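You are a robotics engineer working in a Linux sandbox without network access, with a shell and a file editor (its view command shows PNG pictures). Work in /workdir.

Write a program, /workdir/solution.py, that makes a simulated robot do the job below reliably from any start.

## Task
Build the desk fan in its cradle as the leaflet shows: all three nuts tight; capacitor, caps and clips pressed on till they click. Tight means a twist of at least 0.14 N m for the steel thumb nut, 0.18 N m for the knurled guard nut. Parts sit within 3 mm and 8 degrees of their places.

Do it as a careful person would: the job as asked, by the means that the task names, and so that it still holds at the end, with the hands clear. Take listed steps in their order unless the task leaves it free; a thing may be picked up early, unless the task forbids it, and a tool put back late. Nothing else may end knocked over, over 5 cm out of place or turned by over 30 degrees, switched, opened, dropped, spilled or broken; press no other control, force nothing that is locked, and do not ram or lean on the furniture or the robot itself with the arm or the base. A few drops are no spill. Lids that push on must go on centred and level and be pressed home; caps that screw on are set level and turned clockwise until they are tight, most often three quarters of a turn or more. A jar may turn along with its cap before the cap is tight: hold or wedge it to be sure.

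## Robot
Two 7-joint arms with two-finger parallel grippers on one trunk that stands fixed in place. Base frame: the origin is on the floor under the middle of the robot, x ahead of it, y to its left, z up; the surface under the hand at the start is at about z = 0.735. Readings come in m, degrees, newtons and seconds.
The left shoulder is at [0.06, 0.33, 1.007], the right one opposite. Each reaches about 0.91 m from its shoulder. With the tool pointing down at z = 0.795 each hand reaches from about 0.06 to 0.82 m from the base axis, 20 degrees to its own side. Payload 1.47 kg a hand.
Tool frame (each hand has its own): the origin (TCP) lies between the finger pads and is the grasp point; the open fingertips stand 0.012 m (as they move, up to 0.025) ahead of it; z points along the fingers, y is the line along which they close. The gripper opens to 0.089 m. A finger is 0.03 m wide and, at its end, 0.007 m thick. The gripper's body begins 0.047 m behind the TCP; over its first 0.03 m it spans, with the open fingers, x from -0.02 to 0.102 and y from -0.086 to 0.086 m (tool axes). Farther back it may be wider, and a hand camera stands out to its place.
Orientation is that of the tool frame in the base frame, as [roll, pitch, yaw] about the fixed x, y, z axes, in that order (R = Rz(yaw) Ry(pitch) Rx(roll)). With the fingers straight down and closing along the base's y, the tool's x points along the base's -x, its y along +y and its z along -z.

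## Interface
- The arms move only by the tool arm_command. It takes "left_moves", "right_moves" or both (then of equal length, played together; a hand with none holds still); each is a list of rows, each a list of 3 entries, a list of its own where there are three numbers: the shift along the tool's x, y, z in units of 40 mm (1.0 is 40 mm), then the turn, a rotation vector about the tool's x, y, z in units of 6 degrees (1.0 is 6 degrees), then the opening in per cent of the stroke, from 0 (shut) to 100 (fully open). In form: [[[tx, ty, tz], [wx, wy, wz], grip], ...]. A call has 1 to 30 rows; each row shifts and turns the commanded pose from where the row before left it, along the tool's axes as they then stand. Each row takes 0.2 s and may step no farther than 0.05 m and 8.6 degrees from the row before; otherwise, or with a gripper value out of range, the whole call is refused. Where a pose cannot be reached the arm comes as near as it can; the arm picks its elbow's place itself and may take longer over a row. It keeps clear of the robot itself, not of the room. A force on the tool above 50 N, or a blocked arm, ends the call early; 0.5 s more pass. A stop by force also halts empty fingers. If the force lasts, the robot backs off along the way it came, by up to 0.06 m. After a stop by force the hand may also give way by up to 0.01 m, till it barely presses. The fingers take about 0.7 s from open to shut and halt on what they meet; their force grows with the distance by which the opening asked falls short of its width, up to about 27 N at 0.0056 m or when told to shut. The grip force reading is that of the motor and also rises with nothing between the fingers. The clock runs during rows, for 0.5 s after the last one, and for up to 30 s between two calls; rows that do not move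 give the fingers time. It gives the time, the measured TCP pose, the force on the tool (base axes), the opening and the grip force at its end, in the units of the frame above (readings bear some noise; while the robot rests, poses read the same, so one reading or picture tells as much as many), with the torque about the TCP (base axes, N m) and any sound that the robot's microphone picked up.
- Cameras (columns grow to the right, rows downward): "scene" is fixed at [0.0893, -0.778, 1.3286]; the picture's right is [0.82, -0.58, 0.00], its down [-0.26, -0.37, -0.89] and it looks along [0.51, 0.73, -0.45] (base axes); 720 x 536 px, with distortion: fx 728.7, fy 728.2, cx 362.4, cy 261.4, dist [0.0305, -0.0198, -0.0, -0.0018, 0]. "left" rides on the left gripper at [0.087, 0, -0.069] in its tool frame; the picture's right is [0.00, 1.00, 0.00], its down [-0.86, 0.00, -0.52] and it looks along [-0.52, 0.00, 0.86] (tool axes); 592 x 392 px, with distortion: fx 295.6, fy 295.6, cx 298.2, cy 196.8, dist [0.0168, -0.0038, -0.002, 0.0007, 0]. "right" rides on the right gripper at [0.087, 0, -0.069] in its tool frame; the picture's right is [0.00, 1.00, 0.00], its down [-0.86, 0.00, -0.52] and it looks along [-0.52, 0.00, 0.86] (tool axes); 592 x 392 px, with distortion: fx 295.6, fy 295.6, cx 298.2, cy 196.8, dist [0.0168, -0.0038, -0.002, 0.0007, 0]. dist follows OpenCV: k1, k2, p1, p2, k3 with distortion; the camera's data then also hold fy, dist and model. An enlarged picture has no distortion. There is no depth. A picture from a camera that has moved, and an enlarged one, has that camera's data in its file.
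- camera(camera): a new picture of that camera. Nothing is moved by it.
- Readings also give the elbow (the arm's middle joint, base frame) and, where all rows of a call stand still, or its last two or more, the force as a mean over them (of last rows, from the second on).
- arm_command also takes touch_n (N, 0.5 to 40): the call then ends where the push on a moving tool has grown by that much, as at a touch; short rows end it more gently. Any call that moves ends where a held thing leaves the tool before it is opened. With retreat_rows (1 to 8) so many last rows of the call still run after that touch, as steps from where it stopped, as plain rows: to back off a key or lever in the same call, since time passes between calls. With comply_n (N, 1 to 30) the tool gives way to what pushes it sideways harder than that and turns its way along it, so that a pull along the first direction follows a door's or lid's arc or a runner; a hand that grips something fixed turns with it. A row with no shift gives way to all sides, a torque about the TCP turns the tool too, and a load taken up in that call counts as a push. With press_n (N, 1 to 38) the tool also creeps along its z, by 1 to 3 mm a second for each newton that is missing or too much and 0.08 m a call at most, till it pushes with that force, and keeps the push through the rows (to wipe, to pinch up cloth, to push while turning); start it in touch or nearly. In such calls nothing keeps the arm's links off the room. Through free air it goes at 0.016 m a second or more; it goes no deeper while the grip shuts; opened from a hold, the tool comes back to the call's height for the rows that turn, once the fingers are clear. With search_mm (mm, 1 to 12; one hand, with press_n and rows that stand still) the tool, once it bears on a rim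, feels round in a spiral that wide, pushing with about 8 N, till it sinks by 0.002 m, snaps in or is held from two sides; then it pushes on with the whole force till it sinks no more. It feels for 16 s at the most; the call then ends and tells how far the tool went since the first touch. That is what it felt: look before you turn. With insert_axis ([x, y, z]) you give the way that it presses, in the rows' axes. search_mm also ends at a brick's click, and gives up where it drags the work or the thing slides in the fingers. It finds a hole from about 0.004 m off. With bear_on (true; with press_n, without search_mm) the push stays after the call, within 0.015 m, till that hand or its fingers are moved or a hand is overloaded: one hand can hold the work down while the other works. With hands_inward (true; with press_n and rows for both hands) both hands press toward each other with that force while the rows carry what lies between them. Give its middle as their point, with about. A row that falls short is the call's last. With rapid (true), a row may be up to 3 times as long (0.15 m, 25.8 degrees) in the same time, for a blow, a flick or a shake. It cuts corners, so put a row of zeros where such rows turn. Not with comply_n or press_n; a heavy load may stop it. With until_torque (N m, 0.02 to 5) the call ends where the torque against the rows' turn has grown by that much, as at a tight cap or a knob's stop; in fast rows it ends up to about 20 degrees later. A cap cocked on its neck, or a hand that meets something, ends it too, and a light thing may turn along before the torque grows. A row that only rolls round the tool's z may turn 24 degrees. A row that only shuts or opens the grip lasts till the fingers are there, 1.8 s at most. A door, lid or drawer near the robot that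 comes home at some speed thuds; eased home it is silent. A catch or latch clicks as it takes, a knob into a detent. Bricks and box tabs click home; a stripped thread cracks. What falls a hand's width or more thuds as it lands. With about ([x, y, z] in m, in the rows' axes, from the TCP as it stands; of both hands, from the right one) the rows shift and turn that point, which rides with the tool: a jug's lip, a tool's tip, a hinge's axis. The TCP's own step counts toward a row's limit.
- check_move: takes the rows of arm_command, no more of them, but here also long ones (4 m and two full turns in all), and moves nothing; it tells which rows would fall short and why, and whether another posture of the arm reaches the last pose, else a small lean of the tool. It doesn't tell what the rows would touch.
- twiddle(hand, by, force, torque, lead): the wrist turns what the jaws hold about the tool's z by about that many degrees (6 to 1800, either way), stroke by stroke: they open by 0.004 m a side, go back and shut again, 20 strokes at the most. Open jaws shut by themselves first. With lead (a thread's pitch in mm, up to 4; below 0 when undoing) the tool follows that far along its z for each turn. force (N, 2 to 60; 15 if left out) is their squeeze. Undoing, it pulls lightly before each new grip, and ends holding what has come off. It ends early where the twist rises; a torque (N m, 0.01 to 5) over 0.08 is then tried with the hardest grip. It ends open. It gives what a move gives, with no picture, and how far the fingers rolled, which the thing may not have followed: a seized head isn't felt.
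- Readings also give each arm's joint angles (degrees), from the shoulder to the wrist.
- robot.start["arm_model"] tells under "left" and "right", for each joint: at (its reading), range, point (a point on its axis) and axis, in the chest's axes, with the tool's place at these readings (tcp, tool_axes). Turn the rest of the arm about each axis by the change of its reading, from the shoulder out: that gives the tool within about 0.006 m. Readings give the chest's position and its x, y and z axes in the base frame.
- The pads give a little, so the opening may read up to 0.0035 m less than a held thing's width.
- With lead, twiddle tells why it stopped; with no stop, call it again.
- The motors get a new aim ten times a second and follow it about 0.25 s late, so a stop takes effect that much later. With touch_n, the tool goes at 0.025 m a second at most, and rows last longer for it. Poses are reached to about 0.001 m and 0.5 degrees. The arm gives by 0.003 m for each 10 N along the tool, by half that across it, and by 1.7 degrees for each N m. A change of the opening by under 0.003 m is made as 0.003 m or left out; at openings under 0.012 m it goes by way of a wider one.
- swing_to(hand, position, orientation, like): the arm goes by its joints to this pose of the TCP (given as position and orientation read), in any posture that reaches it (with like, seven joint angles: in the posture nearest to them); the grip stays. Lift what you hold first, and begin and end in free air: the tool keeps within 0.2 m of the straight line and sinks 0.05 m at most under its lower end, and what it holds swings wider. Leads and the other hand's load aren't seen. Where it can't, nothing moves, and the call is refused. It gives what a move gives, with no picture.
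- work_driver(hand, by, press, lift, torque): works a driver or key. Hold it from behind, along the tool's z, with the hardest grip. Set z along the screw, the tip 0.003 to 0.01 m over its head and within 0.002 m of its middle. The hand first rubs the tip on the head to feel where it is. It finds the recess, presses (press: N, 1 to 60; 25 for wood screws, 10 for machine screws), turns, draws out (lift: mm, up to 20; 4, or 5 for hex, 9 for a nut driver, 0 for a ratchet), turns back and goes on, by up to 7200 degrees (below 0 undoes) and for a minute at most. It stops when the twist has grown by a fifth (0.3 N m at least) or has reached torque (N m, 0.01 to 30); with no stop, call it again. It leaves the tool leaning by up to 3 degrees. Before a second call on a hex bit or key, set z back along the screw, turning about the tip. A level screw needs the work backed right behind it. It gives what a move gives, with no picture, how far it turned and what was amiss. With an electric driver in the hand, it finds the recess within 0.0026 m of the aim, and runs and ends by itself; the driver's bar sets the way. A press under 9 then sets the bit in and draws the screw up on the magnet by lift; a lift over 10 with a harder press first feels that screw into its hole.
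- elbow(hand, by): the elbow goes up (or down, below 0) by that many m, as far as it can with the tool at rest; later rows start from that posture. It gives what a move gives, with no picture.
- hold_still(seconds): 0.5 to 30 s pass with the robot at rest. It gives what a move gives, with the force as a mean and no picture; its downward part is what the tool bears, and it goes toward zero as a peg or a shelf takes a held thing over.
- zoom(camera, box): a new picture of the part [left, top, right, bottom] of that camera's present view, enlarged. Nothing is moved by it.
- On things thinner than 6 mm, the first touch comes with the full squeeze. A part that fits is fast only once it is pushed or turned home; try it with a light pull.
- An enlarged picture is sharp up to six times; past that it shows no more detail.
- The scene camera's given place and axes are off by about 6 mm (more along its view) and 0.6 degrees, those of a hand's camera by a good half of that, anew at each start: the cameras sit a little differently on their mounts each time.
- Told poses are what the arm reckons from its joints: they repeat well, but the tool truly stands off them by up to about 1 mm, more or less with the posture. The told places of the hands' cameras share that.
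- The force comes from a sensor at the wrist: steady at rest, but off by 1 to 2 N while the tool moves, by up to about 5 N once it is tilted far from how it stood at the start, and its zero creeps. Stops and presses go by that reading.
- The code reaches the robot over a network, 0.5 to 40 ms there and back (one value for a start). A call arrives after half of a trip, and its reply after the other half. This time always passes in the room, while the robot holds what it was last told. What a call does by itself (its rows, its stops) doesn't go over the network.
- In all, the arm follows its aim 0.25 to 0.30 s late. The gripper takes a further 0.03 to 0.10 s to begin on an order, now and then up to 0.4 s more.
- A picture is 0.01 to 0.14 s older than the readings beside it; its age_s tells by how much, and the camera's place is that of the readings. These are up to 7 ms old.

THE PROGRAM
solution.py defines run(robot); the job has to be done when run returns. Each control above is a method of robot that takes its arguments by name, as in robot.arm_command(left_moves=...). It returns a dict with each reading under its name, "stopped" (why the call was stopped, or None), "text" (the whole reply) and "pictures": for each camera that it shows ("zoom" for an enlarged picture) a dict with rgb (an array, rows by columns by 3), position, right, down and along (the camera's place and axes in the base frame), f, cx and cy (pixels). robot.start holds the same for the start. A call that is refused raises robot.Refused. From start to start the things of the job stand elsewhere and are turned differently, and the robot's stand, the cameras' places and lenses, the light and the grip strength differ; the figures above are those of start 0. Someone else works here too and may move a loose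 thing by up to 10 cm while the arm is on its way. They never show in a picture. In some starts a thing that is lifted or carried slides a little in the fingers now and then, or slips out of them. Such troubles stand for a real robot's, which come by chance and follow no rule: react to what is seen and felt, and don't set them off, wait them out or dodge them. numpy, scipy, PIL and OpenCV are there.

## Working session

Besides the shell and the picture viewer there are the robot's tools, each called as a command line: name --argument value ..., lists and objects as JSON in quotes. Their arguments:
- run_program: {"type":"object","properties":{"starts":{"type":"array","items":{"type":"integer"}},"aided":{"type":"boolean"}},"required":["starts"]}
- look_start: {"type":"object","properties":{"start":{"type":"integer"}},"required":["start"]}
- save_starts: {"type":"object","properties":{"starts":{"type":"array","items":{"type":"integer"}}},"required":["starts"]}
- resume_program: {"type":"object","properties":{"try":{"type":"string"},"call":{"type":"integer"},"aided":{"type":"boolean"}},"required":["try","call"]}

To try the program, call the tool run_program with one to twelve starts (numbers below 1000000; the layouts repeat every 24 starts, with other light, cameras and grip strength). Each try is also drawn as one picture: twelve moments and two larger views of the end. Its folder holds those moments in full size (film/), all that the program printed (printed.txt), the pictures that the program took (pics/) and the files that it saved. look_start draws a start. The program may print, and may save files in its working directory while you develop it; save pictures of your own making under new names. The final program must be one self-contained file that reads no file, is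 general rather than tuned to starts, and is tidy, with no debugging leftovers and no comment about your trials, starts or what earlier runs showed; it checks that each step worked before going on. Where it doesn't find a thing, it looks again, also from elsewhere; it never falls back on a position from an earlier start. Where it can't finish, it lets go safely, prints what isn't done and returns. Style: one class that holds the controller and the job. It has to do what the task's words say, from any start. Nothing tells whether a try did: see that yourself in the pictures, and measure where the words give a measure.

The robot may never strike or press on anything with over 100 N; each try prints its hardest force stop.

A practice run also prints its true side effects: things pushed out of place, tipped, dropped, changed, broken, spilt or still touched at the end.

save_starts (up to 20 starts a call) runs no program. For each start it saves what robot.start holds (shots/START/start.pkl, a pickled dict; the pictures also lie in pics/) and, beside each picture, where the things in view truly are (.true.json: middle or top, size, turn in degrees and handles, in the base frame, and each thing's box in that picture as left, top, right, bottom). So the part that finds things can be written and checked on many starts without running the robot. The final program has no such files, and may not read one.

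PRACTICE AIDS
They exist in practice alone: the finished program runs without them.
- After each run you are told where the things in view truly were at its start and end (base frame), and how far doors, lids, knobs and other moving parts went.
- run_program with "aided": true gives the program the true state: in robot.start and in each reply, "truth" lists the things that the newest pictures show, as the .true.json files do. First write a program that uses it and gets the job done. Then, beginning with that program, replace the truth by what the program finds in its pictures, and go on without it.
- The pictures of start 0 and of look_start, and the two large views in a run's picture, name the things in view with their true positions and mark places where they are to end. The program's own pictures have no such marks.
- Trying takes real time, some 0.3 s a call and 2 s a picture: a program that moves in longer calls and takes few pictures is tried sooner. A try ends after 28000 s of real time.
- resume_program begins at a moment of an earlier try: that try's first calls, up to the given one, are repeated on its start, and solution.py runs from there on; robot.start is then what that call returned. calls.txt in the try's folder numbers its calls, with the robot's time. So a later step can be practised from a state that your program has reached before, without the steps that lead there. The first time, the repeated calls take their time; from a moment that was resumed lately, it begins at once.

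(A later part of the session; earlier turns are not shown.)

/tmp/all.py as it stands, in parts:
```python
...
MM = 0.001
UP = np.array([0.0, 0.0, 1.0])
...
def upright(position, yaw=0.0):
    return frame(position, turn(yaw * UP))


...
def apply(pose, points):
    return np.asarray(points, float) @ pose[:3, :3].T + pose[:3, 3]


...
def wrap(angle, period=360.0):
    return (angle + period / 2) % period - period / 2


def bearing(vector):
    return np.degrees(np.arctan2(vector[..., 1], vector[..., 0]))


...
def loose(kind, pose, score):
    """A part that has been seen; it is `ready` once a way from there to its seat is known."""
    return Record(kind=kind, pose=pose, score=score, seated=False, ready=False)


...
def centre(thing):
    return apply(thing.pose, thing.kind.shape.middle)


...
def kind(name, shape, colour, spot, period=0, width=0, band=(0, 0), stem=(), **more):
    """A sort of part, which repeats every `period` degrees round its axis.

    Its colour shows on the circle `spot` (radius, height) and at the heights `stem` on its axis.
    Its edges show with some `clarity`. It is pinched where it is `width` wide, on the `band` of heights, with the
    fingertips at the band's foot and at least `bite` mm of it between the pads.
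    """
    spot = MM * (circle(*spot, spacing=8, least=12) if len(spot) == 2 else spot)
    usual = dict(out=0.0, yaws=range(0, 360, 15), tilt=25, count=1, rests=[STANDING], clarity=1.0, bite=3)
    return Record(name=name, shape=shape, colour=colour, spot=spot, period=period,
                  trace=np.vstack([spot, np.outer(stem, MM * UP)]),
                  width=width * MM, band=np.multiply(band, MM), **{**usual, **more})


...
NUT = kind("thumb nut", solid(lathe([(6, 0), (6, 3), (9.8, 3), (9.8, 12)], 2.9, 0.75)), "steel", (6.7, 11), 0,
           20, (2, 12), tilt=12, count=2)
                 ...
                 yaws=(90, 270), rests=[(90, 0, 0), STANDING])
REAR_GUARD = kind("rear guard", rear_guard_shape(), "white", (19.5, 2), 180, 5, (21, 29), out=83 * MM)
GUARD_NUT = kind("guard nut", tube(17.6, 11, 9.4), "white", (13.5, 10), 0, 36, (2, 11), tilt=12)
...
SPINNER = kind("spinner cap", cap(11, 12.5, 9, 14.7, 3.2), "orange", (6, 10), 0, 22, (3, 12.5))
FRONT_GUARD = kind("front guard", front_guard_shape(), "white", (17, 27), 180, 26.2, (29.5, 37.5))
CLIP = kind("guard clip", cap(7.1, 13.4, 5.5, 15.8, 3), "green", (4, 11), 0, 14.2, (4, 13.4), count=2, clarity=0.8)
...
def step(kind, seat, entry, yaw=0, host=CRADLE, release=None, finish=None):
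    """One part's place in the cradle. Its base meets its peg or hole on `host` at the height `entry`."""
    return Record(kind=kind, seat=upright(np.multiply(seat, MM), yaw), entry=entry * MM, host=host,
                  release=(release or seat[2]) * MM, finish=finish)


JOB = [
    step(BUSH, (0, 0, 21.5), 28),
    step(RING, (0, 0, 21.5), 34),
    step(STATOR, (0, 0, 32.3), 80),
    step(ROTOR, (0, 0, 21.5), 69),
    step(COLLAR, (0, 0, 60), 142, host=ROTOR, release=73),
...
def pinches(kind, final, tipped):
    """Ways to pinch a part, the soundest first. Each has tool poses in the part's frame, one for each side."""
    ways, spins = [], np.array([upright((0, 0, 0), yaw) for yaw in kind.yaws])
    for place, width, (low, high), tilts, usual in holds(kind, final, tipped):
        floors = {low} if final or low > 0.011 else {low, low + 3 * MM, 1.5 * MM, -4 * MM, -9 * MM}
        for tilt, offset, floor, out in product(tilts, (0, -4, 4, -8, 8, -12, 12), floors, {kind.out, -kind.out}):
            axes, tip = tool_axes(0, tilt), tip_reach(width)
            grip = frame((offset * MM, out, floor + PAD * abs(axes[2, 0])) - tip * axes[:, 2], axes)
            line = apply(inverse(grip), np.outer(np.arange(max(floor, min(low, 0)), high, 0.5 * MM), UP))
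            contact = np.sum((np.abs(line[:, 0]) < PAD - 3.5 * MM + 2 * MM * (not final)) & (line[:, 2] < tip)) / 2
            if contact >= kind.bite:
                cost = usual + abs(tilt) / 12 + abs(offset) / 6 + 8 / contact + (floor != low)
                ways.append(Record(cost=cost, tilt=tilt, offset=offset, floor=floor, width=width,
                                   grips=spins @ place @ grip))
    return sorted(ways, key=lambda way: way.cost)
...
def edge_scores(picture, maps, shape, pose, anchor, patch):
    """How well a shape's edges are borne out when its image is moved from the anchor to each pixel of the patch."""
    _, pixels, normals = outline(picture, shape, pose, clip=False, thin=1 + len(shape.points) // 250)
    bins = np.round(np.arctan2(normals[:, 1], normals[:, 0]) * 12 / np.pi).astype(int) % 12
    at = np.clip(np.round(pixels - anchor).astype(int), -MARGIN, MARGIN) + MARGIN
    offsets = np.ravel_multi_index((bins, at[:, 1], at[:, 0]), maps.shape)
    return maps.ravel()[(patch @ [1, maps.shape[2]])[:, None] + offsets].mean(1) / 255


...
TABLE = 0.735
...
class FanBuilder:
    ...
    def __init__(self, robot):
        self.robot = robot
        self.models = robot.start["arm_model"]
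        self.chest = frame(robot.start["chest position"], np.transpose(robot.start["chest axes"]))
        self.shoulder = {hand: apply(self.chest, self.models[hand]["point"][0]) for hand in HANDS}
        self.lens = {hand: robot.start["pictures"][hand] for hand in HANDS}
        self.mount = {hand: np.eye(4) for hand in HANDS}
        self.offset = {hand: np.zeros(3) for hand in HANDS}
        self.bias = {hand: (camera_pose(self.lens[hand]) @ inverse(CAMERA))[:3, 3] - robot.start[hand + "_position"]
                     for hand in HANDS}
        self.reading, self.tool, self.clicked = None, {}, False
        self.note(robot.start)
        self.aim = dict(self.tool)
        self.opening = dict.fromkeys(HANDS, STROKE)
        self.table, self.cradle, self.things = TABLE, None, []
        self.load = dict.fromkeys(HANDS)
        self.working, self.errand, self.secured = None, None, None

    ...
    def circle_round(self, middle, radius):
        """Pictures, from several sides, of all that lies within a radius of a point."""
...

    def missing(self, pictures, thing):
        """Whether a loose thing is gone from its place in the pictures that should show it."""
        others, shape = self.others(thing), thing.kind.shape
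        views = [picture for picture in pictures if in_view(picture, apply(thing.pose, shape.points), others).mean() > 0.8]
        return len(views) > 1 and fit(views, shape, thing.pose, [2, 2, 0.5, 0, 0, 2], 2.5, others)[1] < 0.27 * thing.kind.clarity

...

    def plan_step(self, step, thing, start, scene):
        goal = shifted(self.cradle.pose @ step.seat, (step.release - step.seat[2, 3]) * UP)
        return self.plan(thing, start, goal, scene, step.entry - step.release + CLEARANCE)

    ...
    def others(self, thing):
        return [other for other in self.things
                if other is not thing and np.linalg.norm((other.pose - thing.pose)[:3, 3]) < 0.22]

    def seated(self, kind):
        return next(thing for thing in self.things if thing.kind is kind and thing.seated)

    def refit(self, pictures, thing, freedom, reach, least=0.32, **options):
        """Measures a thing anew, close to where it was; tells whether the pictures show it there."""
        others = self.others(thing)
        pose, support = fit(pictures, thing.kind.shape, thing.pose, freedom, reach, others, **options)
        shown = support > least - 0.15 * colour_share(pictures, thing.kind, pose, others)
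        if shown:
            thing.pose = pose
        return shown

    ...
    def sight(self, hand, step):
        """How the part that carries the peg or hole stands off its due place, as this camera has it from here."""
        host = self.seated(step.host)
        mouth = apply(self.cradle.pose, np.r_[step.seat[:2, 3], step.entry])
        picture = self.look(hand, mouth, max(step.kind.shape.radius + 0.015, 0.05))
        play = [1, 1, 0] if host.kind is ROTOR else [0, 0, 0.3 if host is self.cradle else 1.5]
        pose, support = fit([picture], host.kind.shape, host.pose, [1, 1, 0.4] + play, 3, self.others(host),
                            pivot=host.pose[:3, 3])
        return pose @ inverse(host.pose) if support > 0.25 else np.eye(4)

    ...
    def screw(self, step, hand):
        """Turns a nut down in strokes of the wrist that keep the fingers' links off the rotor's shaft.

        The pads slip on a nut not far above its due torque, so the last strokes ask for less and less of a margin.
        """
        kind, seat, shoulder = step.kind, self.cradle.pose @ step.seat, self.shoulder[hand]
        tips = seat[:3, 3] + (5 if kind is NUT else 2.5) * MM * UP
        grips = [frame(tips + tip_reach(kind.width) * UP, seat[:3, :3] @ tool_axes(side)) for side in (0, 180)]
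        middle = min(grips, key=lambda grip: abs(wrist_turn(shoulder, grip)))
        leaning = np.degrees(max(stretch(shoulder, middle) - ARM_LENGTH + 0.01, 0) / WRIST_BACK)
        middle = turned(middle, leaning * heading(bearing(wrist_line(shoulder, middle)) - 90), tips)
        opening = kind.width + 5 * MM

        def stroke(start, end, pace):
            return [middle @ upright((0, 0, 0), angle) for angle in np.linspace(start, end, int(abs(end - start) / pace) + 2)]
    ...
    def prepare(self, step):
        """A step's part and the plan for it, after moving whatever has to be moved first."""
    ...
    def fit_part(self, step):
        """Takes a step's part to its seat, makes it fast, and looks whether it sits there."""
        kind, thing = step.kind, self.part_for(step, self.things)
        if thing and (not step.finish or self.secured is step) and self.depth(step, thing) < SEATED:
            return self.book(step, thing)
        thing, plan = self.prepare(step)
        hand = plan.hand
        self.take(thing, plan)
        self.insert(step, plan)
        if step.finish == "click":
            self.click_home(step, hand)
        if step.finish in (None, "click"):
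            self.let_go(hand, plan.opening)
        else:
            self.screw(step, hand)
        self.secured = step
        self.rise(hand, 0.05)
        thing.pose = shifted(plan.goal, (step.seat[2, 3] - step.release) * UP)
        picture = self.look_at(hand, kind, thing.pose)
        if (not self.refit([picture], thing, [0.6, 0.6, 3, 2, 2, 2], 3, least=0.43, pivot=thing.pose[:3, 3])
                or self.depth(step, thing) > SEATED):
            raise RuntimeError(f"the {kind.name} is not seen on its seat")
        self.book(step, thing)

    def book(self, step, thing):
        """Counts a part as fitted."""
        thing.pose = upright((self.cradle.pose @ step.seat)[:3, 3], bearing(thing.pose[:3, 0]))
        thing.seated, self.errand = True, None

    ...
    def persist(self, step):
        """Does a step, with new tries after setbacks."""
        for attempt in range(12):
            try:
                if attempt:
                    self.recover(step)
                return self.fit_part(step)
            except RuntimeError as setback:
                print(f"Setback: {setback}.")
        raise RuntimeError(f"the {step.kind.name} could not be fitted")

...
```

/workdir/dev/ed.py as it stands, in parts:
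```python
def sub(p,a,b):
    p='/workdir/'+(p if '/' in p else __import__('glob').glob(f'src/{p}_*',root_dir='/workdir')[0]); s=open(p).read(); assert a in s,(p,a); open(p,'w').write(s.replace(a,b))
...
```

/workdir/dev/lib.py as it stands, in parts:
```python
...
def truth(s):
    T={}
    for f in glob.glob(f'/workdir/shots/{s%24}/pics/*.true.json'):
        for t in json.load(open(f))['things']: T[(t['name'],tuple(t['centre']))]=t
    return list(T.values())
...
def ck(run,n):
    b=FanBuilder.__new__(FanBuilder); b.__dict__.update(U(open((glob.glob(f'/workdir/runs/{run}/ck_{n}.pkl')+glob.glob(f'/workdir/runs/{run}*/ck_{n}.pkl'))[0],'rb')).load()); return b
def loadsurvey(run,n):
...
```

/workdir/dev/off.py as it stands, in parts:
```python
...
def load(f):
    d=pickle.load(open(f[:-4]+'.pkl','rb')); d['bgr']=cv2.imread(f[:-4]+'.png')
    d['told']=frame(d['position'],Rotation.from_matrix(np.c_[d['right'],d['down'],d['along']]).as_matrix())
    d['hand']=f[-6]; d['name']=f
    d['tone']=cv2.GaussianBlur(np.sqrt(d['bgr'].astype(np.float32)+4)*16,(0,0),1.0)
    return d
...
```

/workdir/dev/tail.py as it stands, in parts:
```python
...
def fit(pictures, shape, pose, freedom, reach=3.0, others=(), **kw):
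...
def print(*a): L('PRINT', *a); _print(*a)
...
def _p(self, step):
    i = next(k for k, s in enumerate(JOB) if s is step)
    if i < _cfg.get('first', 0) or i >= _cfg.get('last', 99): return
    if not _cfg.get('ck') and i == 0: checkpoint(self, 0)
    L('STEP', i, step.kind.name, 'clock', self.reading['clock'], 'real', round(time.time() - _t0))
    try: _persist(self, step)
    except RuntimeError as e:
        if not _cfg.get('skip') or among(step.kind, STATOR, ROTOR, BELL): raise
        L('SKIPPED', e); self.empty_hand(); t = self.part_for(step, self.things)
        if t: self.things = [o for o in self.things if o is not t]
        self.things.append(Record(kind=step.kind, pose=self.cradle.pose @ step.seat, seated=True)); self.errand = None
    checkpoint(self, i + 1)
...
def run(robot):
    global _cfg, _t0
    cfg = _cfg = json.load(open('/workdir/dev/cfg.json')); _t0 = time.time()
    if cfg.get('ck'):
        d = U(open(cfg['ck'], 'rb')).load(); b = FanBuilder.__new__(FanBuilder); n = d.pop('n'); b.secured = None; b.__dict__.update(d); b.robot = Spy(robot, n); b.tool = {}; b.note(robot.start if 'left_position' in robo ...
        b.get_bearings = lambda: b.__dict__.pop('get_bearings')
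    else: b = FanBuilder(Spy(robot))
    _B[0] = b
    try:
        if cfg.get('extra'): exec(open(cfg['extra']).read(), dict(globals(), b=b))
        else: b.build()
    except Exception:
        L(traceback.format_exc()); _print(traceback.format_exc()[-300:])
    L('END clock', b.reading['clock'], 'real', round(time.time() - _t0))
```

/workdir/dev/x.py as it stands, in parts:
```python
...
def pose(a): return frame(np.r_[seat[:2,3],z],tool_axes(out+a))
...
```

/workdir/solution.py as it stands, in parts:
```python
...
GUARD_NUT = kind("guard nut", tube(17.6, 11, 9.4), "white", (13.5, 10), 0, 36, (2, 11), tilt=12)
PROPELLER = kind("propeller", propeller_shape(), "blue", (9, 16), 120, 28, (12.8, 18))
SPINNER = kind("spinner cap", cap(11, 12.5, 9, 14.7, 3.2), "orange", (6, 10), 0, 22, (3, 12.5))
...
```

```bash
cd /workdir; N=700 W=180 dev/ls 023_start35 "STEP 7" "STEP 8" | grep -v "missing" | head -24;  grep -B5 -A4 "is not between" runs/023_start35/log.txt runs/023_start27/log.txt | grep -v missing | cut -d- -f2- | cut -c1-170
```

```text
STEP 7 end bell clock 832.60 real 969
 take end bell [422. 9.8 753.7] (right, 0.9, 0, 0, 27.5, open, 28, az, 23, 60)
 fit120 take end bell sup 0.47 col 1.00 d [1. -0.4 0.6] [0. -0. -0.1] at [66.6 167.2 0.4] slant 0.00
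 fit121 take end bell sup 0.52 col 0.06 d [0.1 0.1 0.6] [0. -0. -0.1] at [66.7 167.1 1. ] slant 0.00
 fit122 weigh_up end bell sup 0.52 col 0.00 d [-0. -0.5 0.1] [-0.1 0.4 0.1] at [67.3 167.6 21. ] slant 0.32
 DROP end bell at [25. 63. 137.] row 8 of 16
PRINT Setback: the end bell was dropped on purpose.
 hunt9 end bell 5 18s 0.24 [-14. 2. 175.] s128; 0.19 [1. 0. 90.] s1; 0.14 [71. 130. 20.] s0
 hunt10 end bell 5 21s 0.22 [1. -0. 85.] s1; 0.10 [-6. -21. 173.] s119; 0.08 [-47. -55. 36.] s0
 hunt11 end bell 16 13s 0.39 [56. 159. 20.] s129; 0.25 [1. 1. 89.] s1; 0.17 [-425. -77. 41.] s119
 hunt12 end bell 5 22s 0.27 [56. 159. 20.] s128
 hunt13 end bell 5 19s 0.21 [-0. -0. 36.] s0; -0.07 [-62. 36. -2.] s100
 hunt14 end bell 16 17s 0.36 [56. 159. 19.] s130; 0.30 [-131. -219. 45.] s105; 0.24 [-0. -0. 92.] s6
 hunt15 end bell 3 13s 0.21 [-133. -237. 21.] s0
 RETRIEVE end bell None TRUE (array([57., 159., 19.]), 129, -156.0)
 HELPED hunt16 0.39 128
 plan_relay 0s end bell None
 plan_relay 0s end bell None
 plan_relay 0s end bell None
 plan_relay 0s end bell None
PRINT Setback: there is no room to take the end bell.
 hunt17 end bell 5 16s 0.38 [56. 159. 20.] s129; 0.12 [14. 47. 35.] s0; 0.12 [-5. 62. 131.] s47
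 hunt18 end bell 5 24s 0.34 [56. 159. 20.] s128
 hunt19 end bell 16 16s 0.37 [56. 159. 20.] s129; 0.24 [1. 1. 87.] s2; 0.17 [-408. -97. 19.] s0
    #279 arm_c r 28  t 528.30 [ 444.1 -206.8  815.7] F [0.4, -0.2, 0.1] T -0.01 az 15 j3 0 w 42.00 0.00  
  fit76 take spacer sleeve sup 0.51 col 1.00 d [-1.1 -0.6  0.1] [ 0. -0. -0.] at [-150.8  146.     0.1] slant 0.00
    #281 arm_c r 4  t 529.70 [ 443.5 -207.1  779.1] F [0.7, -0.2, 0.1] T 0.00 az 15 j3 0 w 22.10 0.10  
    #282 arm_c r 4 {'touch_n': 6} t 531.10 [ 442.9 -207.   760.7] F [0.9, -0.1, -0.1] T 0.00 az 15 j3 0 w 22.10 0.00  
  fit77 take spacer sleeve sup 0.04 col 1.00 d [-1.   0.1  0. ] [ 0. -0. -0.] at [-150.7  147.     0.1] slant 0.00
runs/023_start35/log.txt:PRINT Setback: the spacer sleeve is not between the fingers.
    #284 arm_c r 5  t 532.70 [ 443.3 -207.2  810.5] F [0.5, -0.3, -0.5] T -0.01 az 15 j3 0 w 22.10 0.20  
    #285 arm_c r 26  t 538.50 [ 401.2 -253.   873.4] F [0.8, -0.1, -0.1] T 0.00 az -132 j3 5 w 88.80 0.10  
    #287 arm_c r 16  t 542.30 [ 477.1 -259.8  873.2] F [0.5, 0.1, 0.0] T 0.00 az -57 j3 -4 w 88.80 0.20  
    #289 arm_c r 16  t 546.10 [ 502.7 -189.   873.8] F [0.4, -0.3, -0.1] T -0.02 az 18 j3 4 w 88.80 0.00  
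-
    #352 arm_c l 26  t 771.00 [776.1 120.2 824.8] F [1.1, 0.2, -0.3] T 0.00 az -15 j3 19 w 43.90 0.10  
  fit73 take bronze bush sup 0.55 col 1.00 d [-0.2 -0.5 -0.1] [ 0.  0. -0.] at [  27.2 -134.9    0.3] slant 0.00
    #354 arm_c l 4  t 772.60 [775.9 120.2 788.5] F [1.6, -0.1, 0.2] T 0.00 az -15 j3 20 w 24.10 0.20  
    #355 arm_c l 4 {'touch_n': 6} t 773.90 [775.9 119.3 770.2] F [1.3, -0.1, -0.2] T 0.02 az -15 j3 20 w 24.10 0.00  
  fit74 take bronze bush sup 0.00 col 0.00 d [0. 0. 0.] [0. 0. 0.] at [  27.2 -134.9    0.3] slant 0.00
runs/023_start27/log.txt:PRINT Setback: the bronze bush is not between the fingers.
    #357 arm_c l 5  t 775.50 [775.8 119.5 820.1] F [1.4, -0.2, -0.5] T 0.01 az -15 j3 20 w 24.10 0.00  
    #358 arm_c l 2  t 776.50 [775.6 119.  860.1] F [0.6, 0.3, -0.8] T 0.00 az -15 j3 21 w 24.10 0.00  
    #359 swing l 0  t 777.80 [775.7 119.1 860.7] F [1.1, -0.1, -0.5] T 0.01 az -15 j3 0 w 24.10 0.00  
    #360 arm_c l 26  t 783.90 [729.7 166.  874.7] F [1.1, -0.5, -0.4] T 0.01 az 133 j3 -23 w 88.80 0.10  
```

```bash
cd /workdir; for f in runs/0*/log.txt; do awk -v f=$f '/^ take /{name=$2" "$3; z0=""} /arm_c . 1 /&&/ w /{ for(i=1;i<=NF;i++) if($i=="t") tg=$(i+1)} /left the tool/{ l=$0; sub(/F \[.*stopped/,"",l); gsub(/  +/," ",l); print substr(f,6,12), name, "grip t", tg, "|", substr(l,1,110)}' $f; done; grep -c "slipped out" runs/0*/log.txt | grep -v ":0"
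```

```text
009_start4/l  grip t 168.90 |  #78 arm_c l 10 t 172.80 [588.8 42. 809.2] in row 10 (left hand)': 'the held thing left the tool; the commande
010_start4/l  grip t 151.60 |  #91 arm_c l 1 t 151.60 [593.2 40.8 827.7] in row 1 (left hand): the held thing left the tool; the commanded p
021_start4/l thumb nut grip t 652.80 |  #349 arm_c r 4 t 654.30 [698.9 -82.5 784.9] in row 4 (right hand): the held thing left the tool 
021_start4/l thumb nut grip t 738.30 |  #396 arm_c r 12 t 741.00 [653.3 -47.9 840.1] in row 5 (right hand): the held thing left the tool 
022_start12/ guard clip grip t 1899.40 |  #860 arm_c r 24 t 1903.00 [659.4 6.4 814.4] in row 7 (right hand): the held thing left the tool 
023_start27/ rear guard grip t 2373.90 |  #1155 arm_c l 5 t 2375.60 [716.9 275.5 801.8] in row 1 (left hand): the held thing left the tool 
023_start34/ spacer sleeve grip t 742.20 |  #381 arm_c r 13 t 744.90 [517.6 -30. 812.8] in row 4 (right hand): the held thing left the tool 
023_start34/ front guard grip t 1847.40 |  #897 arm_c r 21 t 1850.40 [ 765.8 -286.5 912.2] in row 5 (right hand): the held thing left the tool 
023_start34/ guard clip grip t 2457.30 |  #1207 arm_c l 4 t 2458.60 [655.4 96.9 916.8] in row 4 (left hand): the held thing left the tool 
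023_start34/ guard clip grip t 2830.50 |  #1398 arm_c l 17 t 2833.60 [514.4 60.3 890.2] in row 6 (left hand): the held thing left the tool 
runs/010_start4/log.txt:2
runs/021_start4/log.txt:1
runs/022_start12/log.txt:1
runs/023_start27/log.txt:1
runs/023_start34/log.txt:3
```

```bash
cd /workdir; python3 - <<'E'
exec(open('dev/lib.py').read())
import collections
C=collections.Counter()
for s in range(24):
    T=truth(s)
    for t in T: C[t['name']]+=1
print(C)
print([t for t in truth(3) if 'cradle' in t['name'] or 'clip' in t['name'] or 'badge' in t['name']])
print(open(glob.glob('shots/3/pics/*scene*.true.json')[0]).read()[:600])
E
grep -h "calibrate.*left" runs/02*/log.txt | cut -c1-70
```

```text
Counter({'spacer sleeve': 48, 'steel thumb nut': 48, 'bronze bush': 24, 'oil wick ring': 24, 'motor stator': 24, 'motor rotor': 24, 'thrust collar': 24, 'motor end bell': 24, 'rear fan guard': 24, 'fan propeller': 24, 'front fan guard': 24, 'motor capacitor': 24, 'knurled guard nut': 24, 'spinner cap': 24})
[]
{"time_s": 0.0, "things": [{"name": "bronze bush", "centre": [0.766, 0.136, 0.741], "size": [0.014, 0.014, 0.012], "yaw": 67.0, "tilt": 0, "foot_top_z": [0.735, 0.747], "box": [267, 262, 276, 273]}, {"name": "oil wick ring", "centre": [0.473, 0.179, 0.739], "size": [0.034, 0.034, 0.008], "yaw": -87.0, "tilt": 0, "foot_top_z": [0.735, 0.743], "box": [404, 353, 429, 376]}, {"name": "motor stator", "centre": [0.483, -0.042, 0.753], "size": [0.113, 0.056, 0.036], "yaw": -5.0, "tilt": 0, "foot_top_z": [0.735, 0.771], "box": [453, 246, 517, 288]}, {"name": "motor rotor", "centre": [0.775, 0.048, 0.7
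  calibrate 56s left [590.8  43.2 735. ] 90.11 [-0.3 -0.6 -4.7] [0.25,
  calibrate 50s left [589.8  42.3 733.9] 90.10 [-1.5 -0.6 -2.6] [0.37,
  calibrate 42s left [591.  -56.3 733.2] 90.01 [ 0.7 -1.1  1.2] [0.31,
  calibrate 28s left [689.3  44.1 736.3] 90.04 [4.5 2.9 1. ] [-0.12, 0
  calibrate 31s left [590.6 -56.9 734.2] 90.16 [-0.1  0.6  4.1] [-0.33
  calibrate 18s left [ 640.8 -106.5  733.8] 89.99 [-2.  -0.2 -3.3] [-0
  calibrate 39s left [639.3  92.6 734. ] 89.88 [-1.9  1.5 -2.8] [-0.26
  calibrate 44s left [590.9 -56.3 733.5] 89.95 [ 0.9 -0.8  0.9] [0.32,
  calibrate 38s left [639.   93.7 734. ] 89.88 [  3.5   3.7 -10.1] [0.
  calibrate 37s left [639.1  -6.9 733.1] 89.85 [-1.6 -0.8  3.1] [-0.37
  calibrate 33s left [590.6 -57.6 734.4] 89.89 [ 0.3 -2.2  1.1] [-0.1,
  calibrate 22s left [ 641.  -107.9  737.1] 89.96 [ 2.  -1.2  1.7] [0.
```

```bash
cd /workdir; cat dev/ed.py; cp -r src /tmp/src_023; python3 - <<'E'
exec(open('dev/ed.py').read())
# grips
sub('d','clarity=1.0, bite=3)','clarity=1.0, bite=4.4)')
sub('d','if contact >= kind.bite:\n                cost = usual + abs(tilt) / 12 + abs(offset) / 6 + 8 / contact + (floor != low)',
 'if contact >= kind.bite:\n                cost = usual + abs(tilt) / 12 + abs(offset) / 6 + 12 / contact + (floor != low)')
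sub('d','180, 5, (21, 29), out=83 * MM)','180, 5, (21, 29), out=83 * MM,\n                  clarity=1.2)')
sub('d','180, 26.2, (29.5, 37.5))','180, 26.2, (29.5, 37.5), clarity=1.2)')
sub('i','shown = support > least - 0.15','shown = support / thing.kind.clarity > least - 0.15')
sub('i','tips = seat[:3, 3] + (5 if kind is NUT else 2.5) * MM * UP','tips = seat[:3, 3] + 5 * MM * UP')
sub('e','[:, None] + offsets].mean(1) / 255','[:, None] + offsets].sum(1) / (255 * max(len(offsets), 1))')
sub('i','for attempt in range(12):','for attempt in range(8):')
# twist
sub('f','self.table, self.cradle, self.things = TABLE, None, []','self.table, self.cradle, self.twist, self.things = TABLE, None, 0.0, []')
sub('h','    def plan_step(self','''    def seat(self, step):
        """Where a step's part belongs; what goes on the rear guard's pins follows that guard's twist."""
        return self.cradle.pose @ upright((0, 0, 0), self.twist * (step.host is REAR_GUARD)) @ step.seat

    def plan_step(self''')
import re
for k in 'ghi':
    import glob; f=glob.glob(f'src/{k}_*')[0]; s=open(f).read()
    s=s.replace('(self.cradle.pose @ step.seat)[','self.seat(step)[').replace('self.cradle.pose @ step.seat','self.seat(step)'); open(f,'w').write(s)
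sub('i','mouth = apply(self.cradle.pose, np.r_[step.seat[:2, 3], step.entry])','mouth = apply(self.seat(step), (step.entry - step.seat[2, 3]) * UP)')
sub('g','    def missing(self','''    def measure_twist(self):
        """Measures how far the rear guard has turned within the play of its key."""
        guard = self.seated(REAR_GUARD)
        pictures = self.circle_round(centre(guard), 0.115)
        fits = [fit(pictures, REAR_GUARD.shape, guard.pose @ upright((0, 0, 0), yaw), [1, 1, 2, 0, 0, 3], 3, self.others(guard))
                for yaw in range(-9, 10, 3)]
        yaw = bearing(max(fits, key=lambda result: result[1])[0][:3, 0])
        guard.pose = upright(guard.pose[:3, 3], yaw)
        self.twist = wrap(yaw - bearing(self.cradle.pose[:3, 0]), 180)

    def missing(self''')
sub('i','''        thing, plan = self.prepare(step)
''','''        if kind is FRONT_GUARD:
            self.measure_twist()
        thing, plan = self.prepare(step)
''')
E
grep -n "step.seat\|self.seat(" src/*.py | cut -c1-150
sed -i 's/b.secured = None; b.__dict__/b.secured = None; b.twist = 0.0; b.__dict__/' dev/tail.py; sed -i 's/b=FanBuilder.__new__(FanBuilder); b.__dict__/b=FanBuilder.__new__(FanBuilder); b.twist=0.; b.secured=None; b.__dict__/' dev/lib.py
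cat > /tmp/far.py <<'E'
exec(open('/workdir/dev/lib.py').read())
b=ck('021_start8/',0)
for x,y in eval(sys.argv[1]):
    b.cradle.pose=upright((x,y,b.table),90); b.things=[b.cradle]; out=[]
    for st in JOB:
        best=None
        for spot in ((0.45,0.2),(0.45,-0.2)):
          for yaw in (0,90):
            th=loose(st.kind,upright((*spot,b.table),yaw),.5); p=b.plan_step(st,th,th.pose,b.things)
            if p and (not best or p.cost<best.cost): best=p
            if not st.kind.period: break
        out.append(f'{best.way.tilt}/{best.way.offset}' if best else 'FAIL '+st.kind.name); b.things.append(Record(kind=st.kind,pose=b.seat(st),seated=True))
    print(x,y,*out,flush=True)
E
export OMP_NUM_THREADS=1; python3 /tmp/far.py "[(.69,-.007),(.69,-.107),(.69,.093),(.74,.0)]" & python3 dev/pl.py 021_start1 021_start8 022_start3 023_start27 023_start34 023_start35 023_start36; wait
```

```text
def sub(p,a,b):
    p='/workdir/'+(p if '/' in p else __import__('glob').glob(f'src/{p}_*',root_dir='/workdir')[0]); s=open(p).read(); assert a in s,(p,a); open(p,'w').write(s.replace(a,b))
def cut(p,a,z,b):
    p='/workdir/'+(p if '/' in p else __import__('glob').glob(f'src/{p}_*',root_dir='/workdir')[0]); s=open(p).read(); i=s.index(a); j=s.index(z,i+1) if z else len(s); open(p,'w').write(s[:i]+b+s[j:])
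src/g_look.py:121:            seeds = [self.seat(step) @ upright((0, 0, 0), yaw) @ end
src/g_look.py:123:            heights = np.arange(0, step.entry - step.seat[2, 3] + 3 * MM, 2 * MM)
src/h_plan.py:70:        return self.cradle.pose @ upright((0, 0, 0), self.twist * (step.host is REAR_GUARD)) @ step.seat
src/h_plan.py:73:        goal = shifted(self.seat(step), (step.release - step.seat[2, 3]) * UP)
src/h_plan.py:108:        side = self.cradle.pose[:2, :2] @ step.seat[:2, 3]
src/h_plan.py:114:        off = inverse(self.seat(step)) @ thing.pose
src/h_plan.py:117:        return off[2, 3] if square and off[2, 3] < step.entry - step.seat[2, 3] else np.inf
src/h_plan.py:129:            scene = without(scene, thing) + [Record(kind=step.kind, pose=self.seat(step), seated=True)]
src/i_job.py:106:        mouth = apply(self.seat(step), (step.entry - step.seat[2, 3]) * UP)
src/i_job.py:163:        kind, seat, shoulder = step.kind, self.seat(step), self.shoulder[hand]
src/i_job.py:259:        thing.pose = shifted(plan.goal, (step.seat[2, 3] - step.release) * UP)
src/i_job.py:268:        thing.pose = upright(self.seat(step)[:3, 3], bearing(thing.pose[:3, 0]))
0.69 -0.007 0/0 0/0 -12/0 -12/0 -12/0 -12/0 0/0 -12/0 0/0 0/0 12/0 0/0 -12/0 FAIL propeller -12/0 -12/0 -12/0 0/-8 -12/0
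0.69 -0.107 0/0 0/0 0/0 0/0 -12/0 0/0 0/0 0/0 0/0 0/0 12/0 0/0 0/0 0/0 0/0 0/0 -12/0 0/-8 0/0
0.69 0.093 0/0 0/0 0/0 0/0 -12/0 0/0 0/0 0/0 0/0 0/0 12/0 0/0 0/0 0/0 0/0 0/0 0/-8 -12/0 0/0
021_start1 32s <capacitor r-60 90>0> <guard cli l0 0>0> l0/5 l0/4 l0/1 l0/1 l-12/3 l0/4 r0/3 r0/2 l0/2 r0/2 r12/3 l0/2 l0/2 l0/2 l0/1 r0/2 l0/4 r24/8 l12/6
0.74 0.0 FAIL bronze bush -12/8 -12/0 -24/0 -12/0 -12/0 -12/0 -24/4 -12/0 -12/0 12/0 0/0 -12/0 FAIL propeller -12/0 -24/8 -12/-4 -12/-4 -24/4
021_start8 38s <bronze bu r0 0>0> <oil wick  l-24 0>0> <capacitor l36 90>0> <guard nut l0 0>0> l0/5 l0/5 l0/2 r-36/5 r-12/4 l0/7 r-24/7 r-12/4 l0/4 r-12/3 l12/3 l0/2 l0/2 l0/4 l0/2 r-24/7 l0/4 r-12/5 r-12/4
022_start3 66s <bronze bu l-12 0>0> <rotor r72 90>90> <capacitor l36 90>0> <guard cli l0 0>0> l0/5 l0/4 l0/1 r-48/6 l-12/4 l0/3 l0/3 l0/2 l0/3 r0/2 l12/3 l0/2 l0/1 l0/2 l12/3 r-12/5 l-12/4 r0/4 r24/7
023_start27 58s <bronze bu l-12 0>0> <rotor r72 90>90> <capacitor l36 90>0> <guard cli l0 0>0> l0/5 l0/4 l0/1 r-48/6 l-12/4 l0/3 l0/3 l0/2 l0/2 r0/2 l12/3 l0/2 l0/1 l0/2 l12/3 r-12/5 l-12/4 l0/4 r24/8
023_start34 102s <capacitor l48 90>90> <capacitor r-60 90>0> <guard nut r-12 0>0> <guard cli r-24 0>0> r0/5 r0/4 r0/1 r36/4 r-12/3 l0/3 r0/3 r0/2 r0/2 r0/1 l12/3 l0/2 r0/2 l0/3 l-24/7 r-12/4 r-24/13 r0/4 r24/7
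023_start35 64s <rotor r48 90>90> <capacitor r-48 90>0> <guard nut l0 0>0> <spinner c r0 0>0> <guard cli r0 0>0> r0/5 r0/4 r0/1 l-48/5 r-12/4 r0/3 r0/3 r0/1 r0/1 r0/1 r12/3 l0/2 l0/2 l0/3 r0/2 r0/2 l0/4 r0/4 r0/3
023_start36 28s <rotor r72 90>90> <capacitor r-60 90>0> <badge cap r-24 0>0> r0/5 r0/5 r0/1 r36/5 r-12/3 r0/3 r0/3 r0/1 r0/1 r0/1 r12/3 l0/2 r0/4 r0/3 r0/2 r0/2 l-24/6 r24/6 r0/2
```

```bash
cd /workdir; python3 - <<'E'
exec(open('dev/ed.py').read())
sub('d','120, 28, (12.8, 18))','120, 28, (12.8, 18), bite=3.5)')
sub('dev/tail.py',"json.load(open('/workdir/dev/cfg.json'))","_CFG")
sub('dev/mk',"json.dump(c,open('/workdir/dev/cfg.json','w'))","open('/workdir/solution.py','a').write(f'_CFG = {c!r}\\n')")
E
export OMP_NUM_THREADS=1; python3 /tmp/far.py "[(.69,-.007)]"; dev/mk; tail -2 solution.py
```

```text
0.69 -0.007 0/0 0/0 -12/0 -12/0 -12/0 -12/0 0/0 -12/0 0/0 0/0 12/0 0/0 -12/0 -12/8 -12/0 -12/0 -12/0 0/-8 -12/0
    L('END clock', b.reading['clock'], 'real', round(time.time() - _t0))
_CFG = {}
```

run_program --starts '[26,30,33,37]'

```text
start 26: the program ran to its end; ended at 1359 s after 713 calls; force stops 0; side effects: none; picture: runs/025_start26/film.png
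truly, at the start (base frame, m): bronze bush middle [0.651, -0.057, 0.741], turned -98.0 degrees; oil wick ring middle [0.523, -0.015, 0.739], turned -96.0 degrees; motor stator middle [0.443, 0.062, 0.753], turned 78.0 degrees; motor rotor middle [0.566, -0.021, 0.795], turned -117.0 degrees; thrust collar middle [0.701, -0.122, 0.74], turned -30.0 degrees; spacer sleeve middle [0.445, -0.024, 0.741], turned 170.0 degrees; spacer sleeve middle [0.594, -0.068, 0.741], turned -114.0 degrees; motor end bell middle [0.469, -0.217, 0.754], turned 25.0 degrees; rear fan guard middle [0.75, 0.312, 0.757], turned -91.0 degrees; fan propeller middle [0.455, 0.325, 0.744], turned -59.0 degrees; front fan guard middle [0.736, -0.256, 0.754], turned -6.0 degrees; steel thumb nut middle [0.513, -0.301, 0.741], turned 113.0 degrees; steel thumb nut middle [0.377, -0.327, 0.741], turned 69.0 degrees; motor capacitor middle [0.799, 0.168, 0.743], turned -138.0 degrees; knurled guard nut middle [0.582, 0.29, 0.74], turned -24.0 degrees; spinner cap middle [0.767, 0.04, 0.742], turned 55.0 degrees
truly, at the end (base frame, m): bronze bush middle [0.64, 0.043, 0.762], turned -128.0 degrees; oil wick ring middle [0.64, 0.044, 0.76], turned -50.0 degrees; motor stator middle [0.64, 0.043, 0.785], turned 90.0 degrees; motor rotor middle [0.639, 0.043, 0.817], turned -116.0 degrees; thrust collar middle [0.639, 0.043, 0.8], turned -5.0 degrees; spacer sleeve middle [0.64, 0.091, 0.801], turned 139.0 degrees; spacer sleeve middle [0.64, -0.005, 0.801], turned -84.0 degrees; motor end bell middle [0.64, 0.043, 0.826], turned 90.0 degrees; rear fan guard middle [0.641, 0.043, 0.853], turned -90.0 degrees; fan propeller middle [0.639, 0.033, 0.857], turned -89.0 degrees; front fan guard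 middle [0.641, 0.044, 0.88], turned 90.0 degrees; steel thumb nut middle [0.64, 0.091, 0.818], turned 144.0 degrees; motor capacitor middle [0.59, 0.043, 0.763], turned -90.0 degrees; knurled guard nut middle [0.64, 0.043, 0.839], turned -67.0 degrees; spinner cap middle [0.639, 0.043, 0.874], turned 41.0 degrees; rim clip middle [0.641, 0.139, 0.872], turned 97.0 degrees
Setback: the capacitor has slipped out of the fingers.
Setback: the thumb nut has slipped out of the fingers.
The fan is built.

start 30: the program ran to its end; ended at 802 s after 339 calls; force stops 0; side effects: none; picture: runs/025_start30/film.png
truly, at the start (base frame, m): bronze bush middle [0.509, 0.188, 0.741], turned 43.0 degrees; oil wick ring middle [0.781, -0.056, 0.739], turned 164.0 degrees; motor stator middle [0.354, -0.228, 0.753], turned 9.0 degrees; motor rotor middle [0.564, 0.115, 0.795], turned 12.0 degrees; thrust collar middle [0.487, -0.178, 0.74], turned -56.0 degrees; spacer sleeve middle [0.809, 0.06, 0.741], turned -83.0 degrees; spacer sleeve middle [0.589, -0.086, 0.741], turned -64.0 degrees; motor end bell middle [0.432, -0.008, 0.754], turned 19.0 degrees; rear fan guard middle [0.725, 0.294, 0.757], turned -76.0 degrees; fan propeller middle [0.409, 0.269, 0.744], turned -91.0 degrees; front fan guard middle [0.72, -0.255, 0.754], turned -1.0 degrees; steel thumb nut middle [0.565, -0.263, 0.741], turned -42.0 degrees; steel thumb nut middle [0.724, -0.041, 0.741], turned -154.0 degrees; motor capacitor middle [0.712, 0.111, 0.743], turned 34.0 degrees; knurled guard nut middle [0.424, 0.113, 0.74], turned -10.0 degrees; spinner cap middle [0.716, 0.056, 0.742], turned -121.0 degrees
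truly, at the end (base frame, m): bronze bush middle [0.64, 0.043, 0.762], turned 27.0 degrees; oil wick ring middle [0.781, -0.056, 0.739], turned 164.0 degrees; motor stator middle [0.354, -0.228, 0.753], turned 9.0 degrees; motor rotor middle [0.564, 0.115, 0.795], turned 12.0 degrees; thrust collar middle [0.487, -0.178, 0.74], turned -56.0 degrees; spacer sleeve middle [0.809, 0.06, 0.741], turned -83.0 degrees; spacer sleeve middle [0.589, -0.086, 0.741], turned -64.0 degrees; motor end bell middle [0.432, -0.008, 0.754], turned 19.0 degrees; rear fan guard middle [0.725, 0.294, 0.757], turned -76.0 degrees; fan propeller middle [0.409, 0.269, 0.744], turned -91.0 degrees; front fan guard middle [0.72, -0.255, 0.754], turned -1.0 degrees; steel thumb nut middle [0.565, -0.263, 0.741], turned -42.0 degrees; steel thumb nut middle [0.724, -0.041, 0.741], turned -154.0 degrees; motor capacitor middle [0.408, -0.121, 0.748], turned 91.0 degrees; knurled guard nut middle [0.424, 0.113, 0.74], turned -10.0 degrees; spinner cap middle [0.51, -0.082, 0.742], turned -151.0 degrees
Setback: the guard clip is not between the fingers.
Setback: there is no room to take the oil wick ring.
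Setback: there is no room to take the oil wick ring.
Setback: there is no room to take the oil wick ring.
Setback: there is no room to take the oil wick ring.
Setback: there is no room to take the oil wick ring.
Setback: there is no room to take the oil wick ring.
Setback: there is no room to take the oil wick ring.
Setback: there is no room to take the oil wick ring.
Stopped: the oil wick ring could not be fitted. Not fitted: oil wick ring, stator, rotor, thrust collar, spacer sleeve, spacer sleeve, end bell, thumb nut, thumb nut, capacitor, rear guard, guard nut, propeller, spinner cap, front guard, guard clip, guard clip, badge cap

start 33: the program ran to its end; ended at 1517 s after 799 calls; force stops 0; side effects: none; picture: runs/025_start33/film.png
truly, at the start (base frame, m): bronze bush middle [0.583, 0.156, 0.741], turned -66.0 degrees; oil wick ring middle [0.682, 0.15, 0.739], turned -123.0 degrees; motor stator middle [0.673, -0.058, 0.753], turned -90.0 degrees; motor rotor middle [0.744, -0.004, 0.795], turned 76.0 degrees; thrust collar middle [0.385, -0.046, 0.74], turned 171.0 degrees; spacer sleeve middle [0.766, 0.09, 0.741], turned 129.0 degrees; spacer sleeve middle [0.444, 0.085, 0.741], turned -80.0 degrees; motor end bell middle [0.296, -0.197, 0.754], turned 117.0 degrees; rear fan guard middle [0.709, 0.314, 0.757], turned -90.0 degrees; fan propeller middle [0.387, 0.18, 0.744], turned 91.0 degrees; front fan guard middle [0.664, -0.254, 0.754], turned 7.0 degrees; steel thumb nut middle [0.355, -0.086, 0.741], turned -49.0 degrees; steel thumb nut middle [0.568, -0.381, 0.741], turned 87.0 degrees; motor capacitor middle [0.522, 0.143, 0.743], turned 128.0 degrees; knurled guard nut middle [0.442, 0.32, 0.74], turned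 69.0 degrees; spinner cap middle [0.586, 0.258, 0.742], turned -25.0 degrees
truly, at the end (base frame, m): bronze bush middle [0.59, 0.043, 0.762], turned -72.0 degrees; oil wick ring middle [0.59, 0.044, 0.76], turned -152.0 degrees; motor stator middle [0.59, 0.043, 0.785], turned -90.0 degrees; motor rotor middle [0.59, 0.043, 0.817], turned 91.0 degrees; thrust collar middle [0.589, 0.042, 0.8], turned 177.0 degrees; spacer sleeve middle [0.591, 0.091, 0.801], turned 10.0 degrees; spacer sleeve middle [0.59, -0.005, 0.801], turned -111.0 degrees; motor end bell middle [0.589, 0.043, 0.826], turned 90.0 degrees; rear fan guard middle [0.59, 0.043, 0.853], turned -90.0 degrees; fan propeller middle [0.598, 0.048, 0.857], turned 30.0 degrees; front fan guard middle [0.591, 0.043, 0.88], turned 90.0 degrees; steel thumb nut middle [0.59, 0.091, 0.818], turned -56.0 degrees; steel thumb nut middle [0.59, -0.005, 0.818], turned 23.0 degrees; motor capacitor middle [0.54, 0.043, 0.763], turned -90.0 degrees; knurled guard nut middle [0.589, 0.043, 0.839], turned 31.0 degrees; spinner cap middle [0.59, 0.043, 0.874], turned -40.0 degrees
Setback: the guard nut is not seen on its seat.
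The fan is built.

start 37: the program ran to its end; ended at 1521 s after 797 calls; force stops 0; side effects: none; picture: runs/025_start37/film.png
truly, at the start (base frame, m): bronze bush middle [0.653, -0.085, 0.741], turned -31.0 degrees; oil wick ring middle [0.736, -0.1, 0.739], turned -122.0 degrees; motor stator middle [0.465, -0.019, 0.753], turned 171.0 degrees; motor rotor middle [0.455, -0.169, 0.795], turned 13.0 degrees; thrust collar middle [0.388, 0.145, 0.74], turned 75.0 degrees; spacer sleeve middle [0.683, -0.021, 0.741], turned 150.0 degrees; spacer sleeve middle [0.576, 0.128, 0.741], turned 45.0 degrees; motor end bell middle [0.521, -0.322, 0.754], turned -7.0 degrees; rear fan guard middle [0.71, 0.198, 0.757], turned -90.0 degrees; fan propeller middle [0.53, 0.237, 0.744], turned 12.0 degrees; front fan guard middle [0.7, -0.329, 0.754], turned 0.0 degrees; steel thumb nut middle [0.322, -0.218, 0.741], turned 170.0 degrees; steel thumb nut middle [0.603, -0.177, 0.741], turned -41.0 degrees; motor capacitor middle [0.683, 0.049, 0.743], turned 59.0 degrees; knurled guard nut middle [0.521, 0.095, 0.74], turned -171.0 degrees; spinner cap middle [0.622, 0.052, 0.742], turned 159.0 degrees
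truly, at the end (base frame, m): bronze bush middle [0.59, -0.057, 0.762], turned 13.0 degrees; motor stator middle [0.591, -0.057, 0.785], turned 90.0 degrees; motor rotor middle [0.59, -0.057, 0.817], turned 29.0 degrees; thrust collar middle [0.59, -0.058, 0.8], turned 70.0 degrees; spacer sleeve middle [0.59, -0.104, 0.801], turned 180.0 degrees; spacer sleeve middle [0.59, -0.009, 0.801], turned -12.0 degrees; motor end bell middle [0.59, -0.057, 0.826], turned 90.0 degrees; rear fan guard middle [0.591, -0.058, 0.853], turned -90.0 degrees; fan propeller middle [0.599, -0.053, 0.857], turned 30.0 degrees; front fan guard middle [0.591, -0.058, 0.88], turned 90.0 degrees; steel thumb nut middle [0.59, -0.105, 0.818], turned 175.0 degrees; steel thumb nut middle [0.59, -0.009, 0.818], turned -38.0 degrees; motor capacitor middle [0.54, -0.057, 0.763], turned -90.0 degrees; knurled guard nut middle [0.59, -0.057, 0.839], turned 162.0 degrees; spinner cap middle [0.59, -0.057, 0.874], turned 174.0 degrees; rim clip middle [0.591, 0.038, 0.872], turned -119.0 degrees
Setback: the guard clip is not seen on its seat.
Setback: the guard clip is not seen on its seat.
The fan is built.
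```

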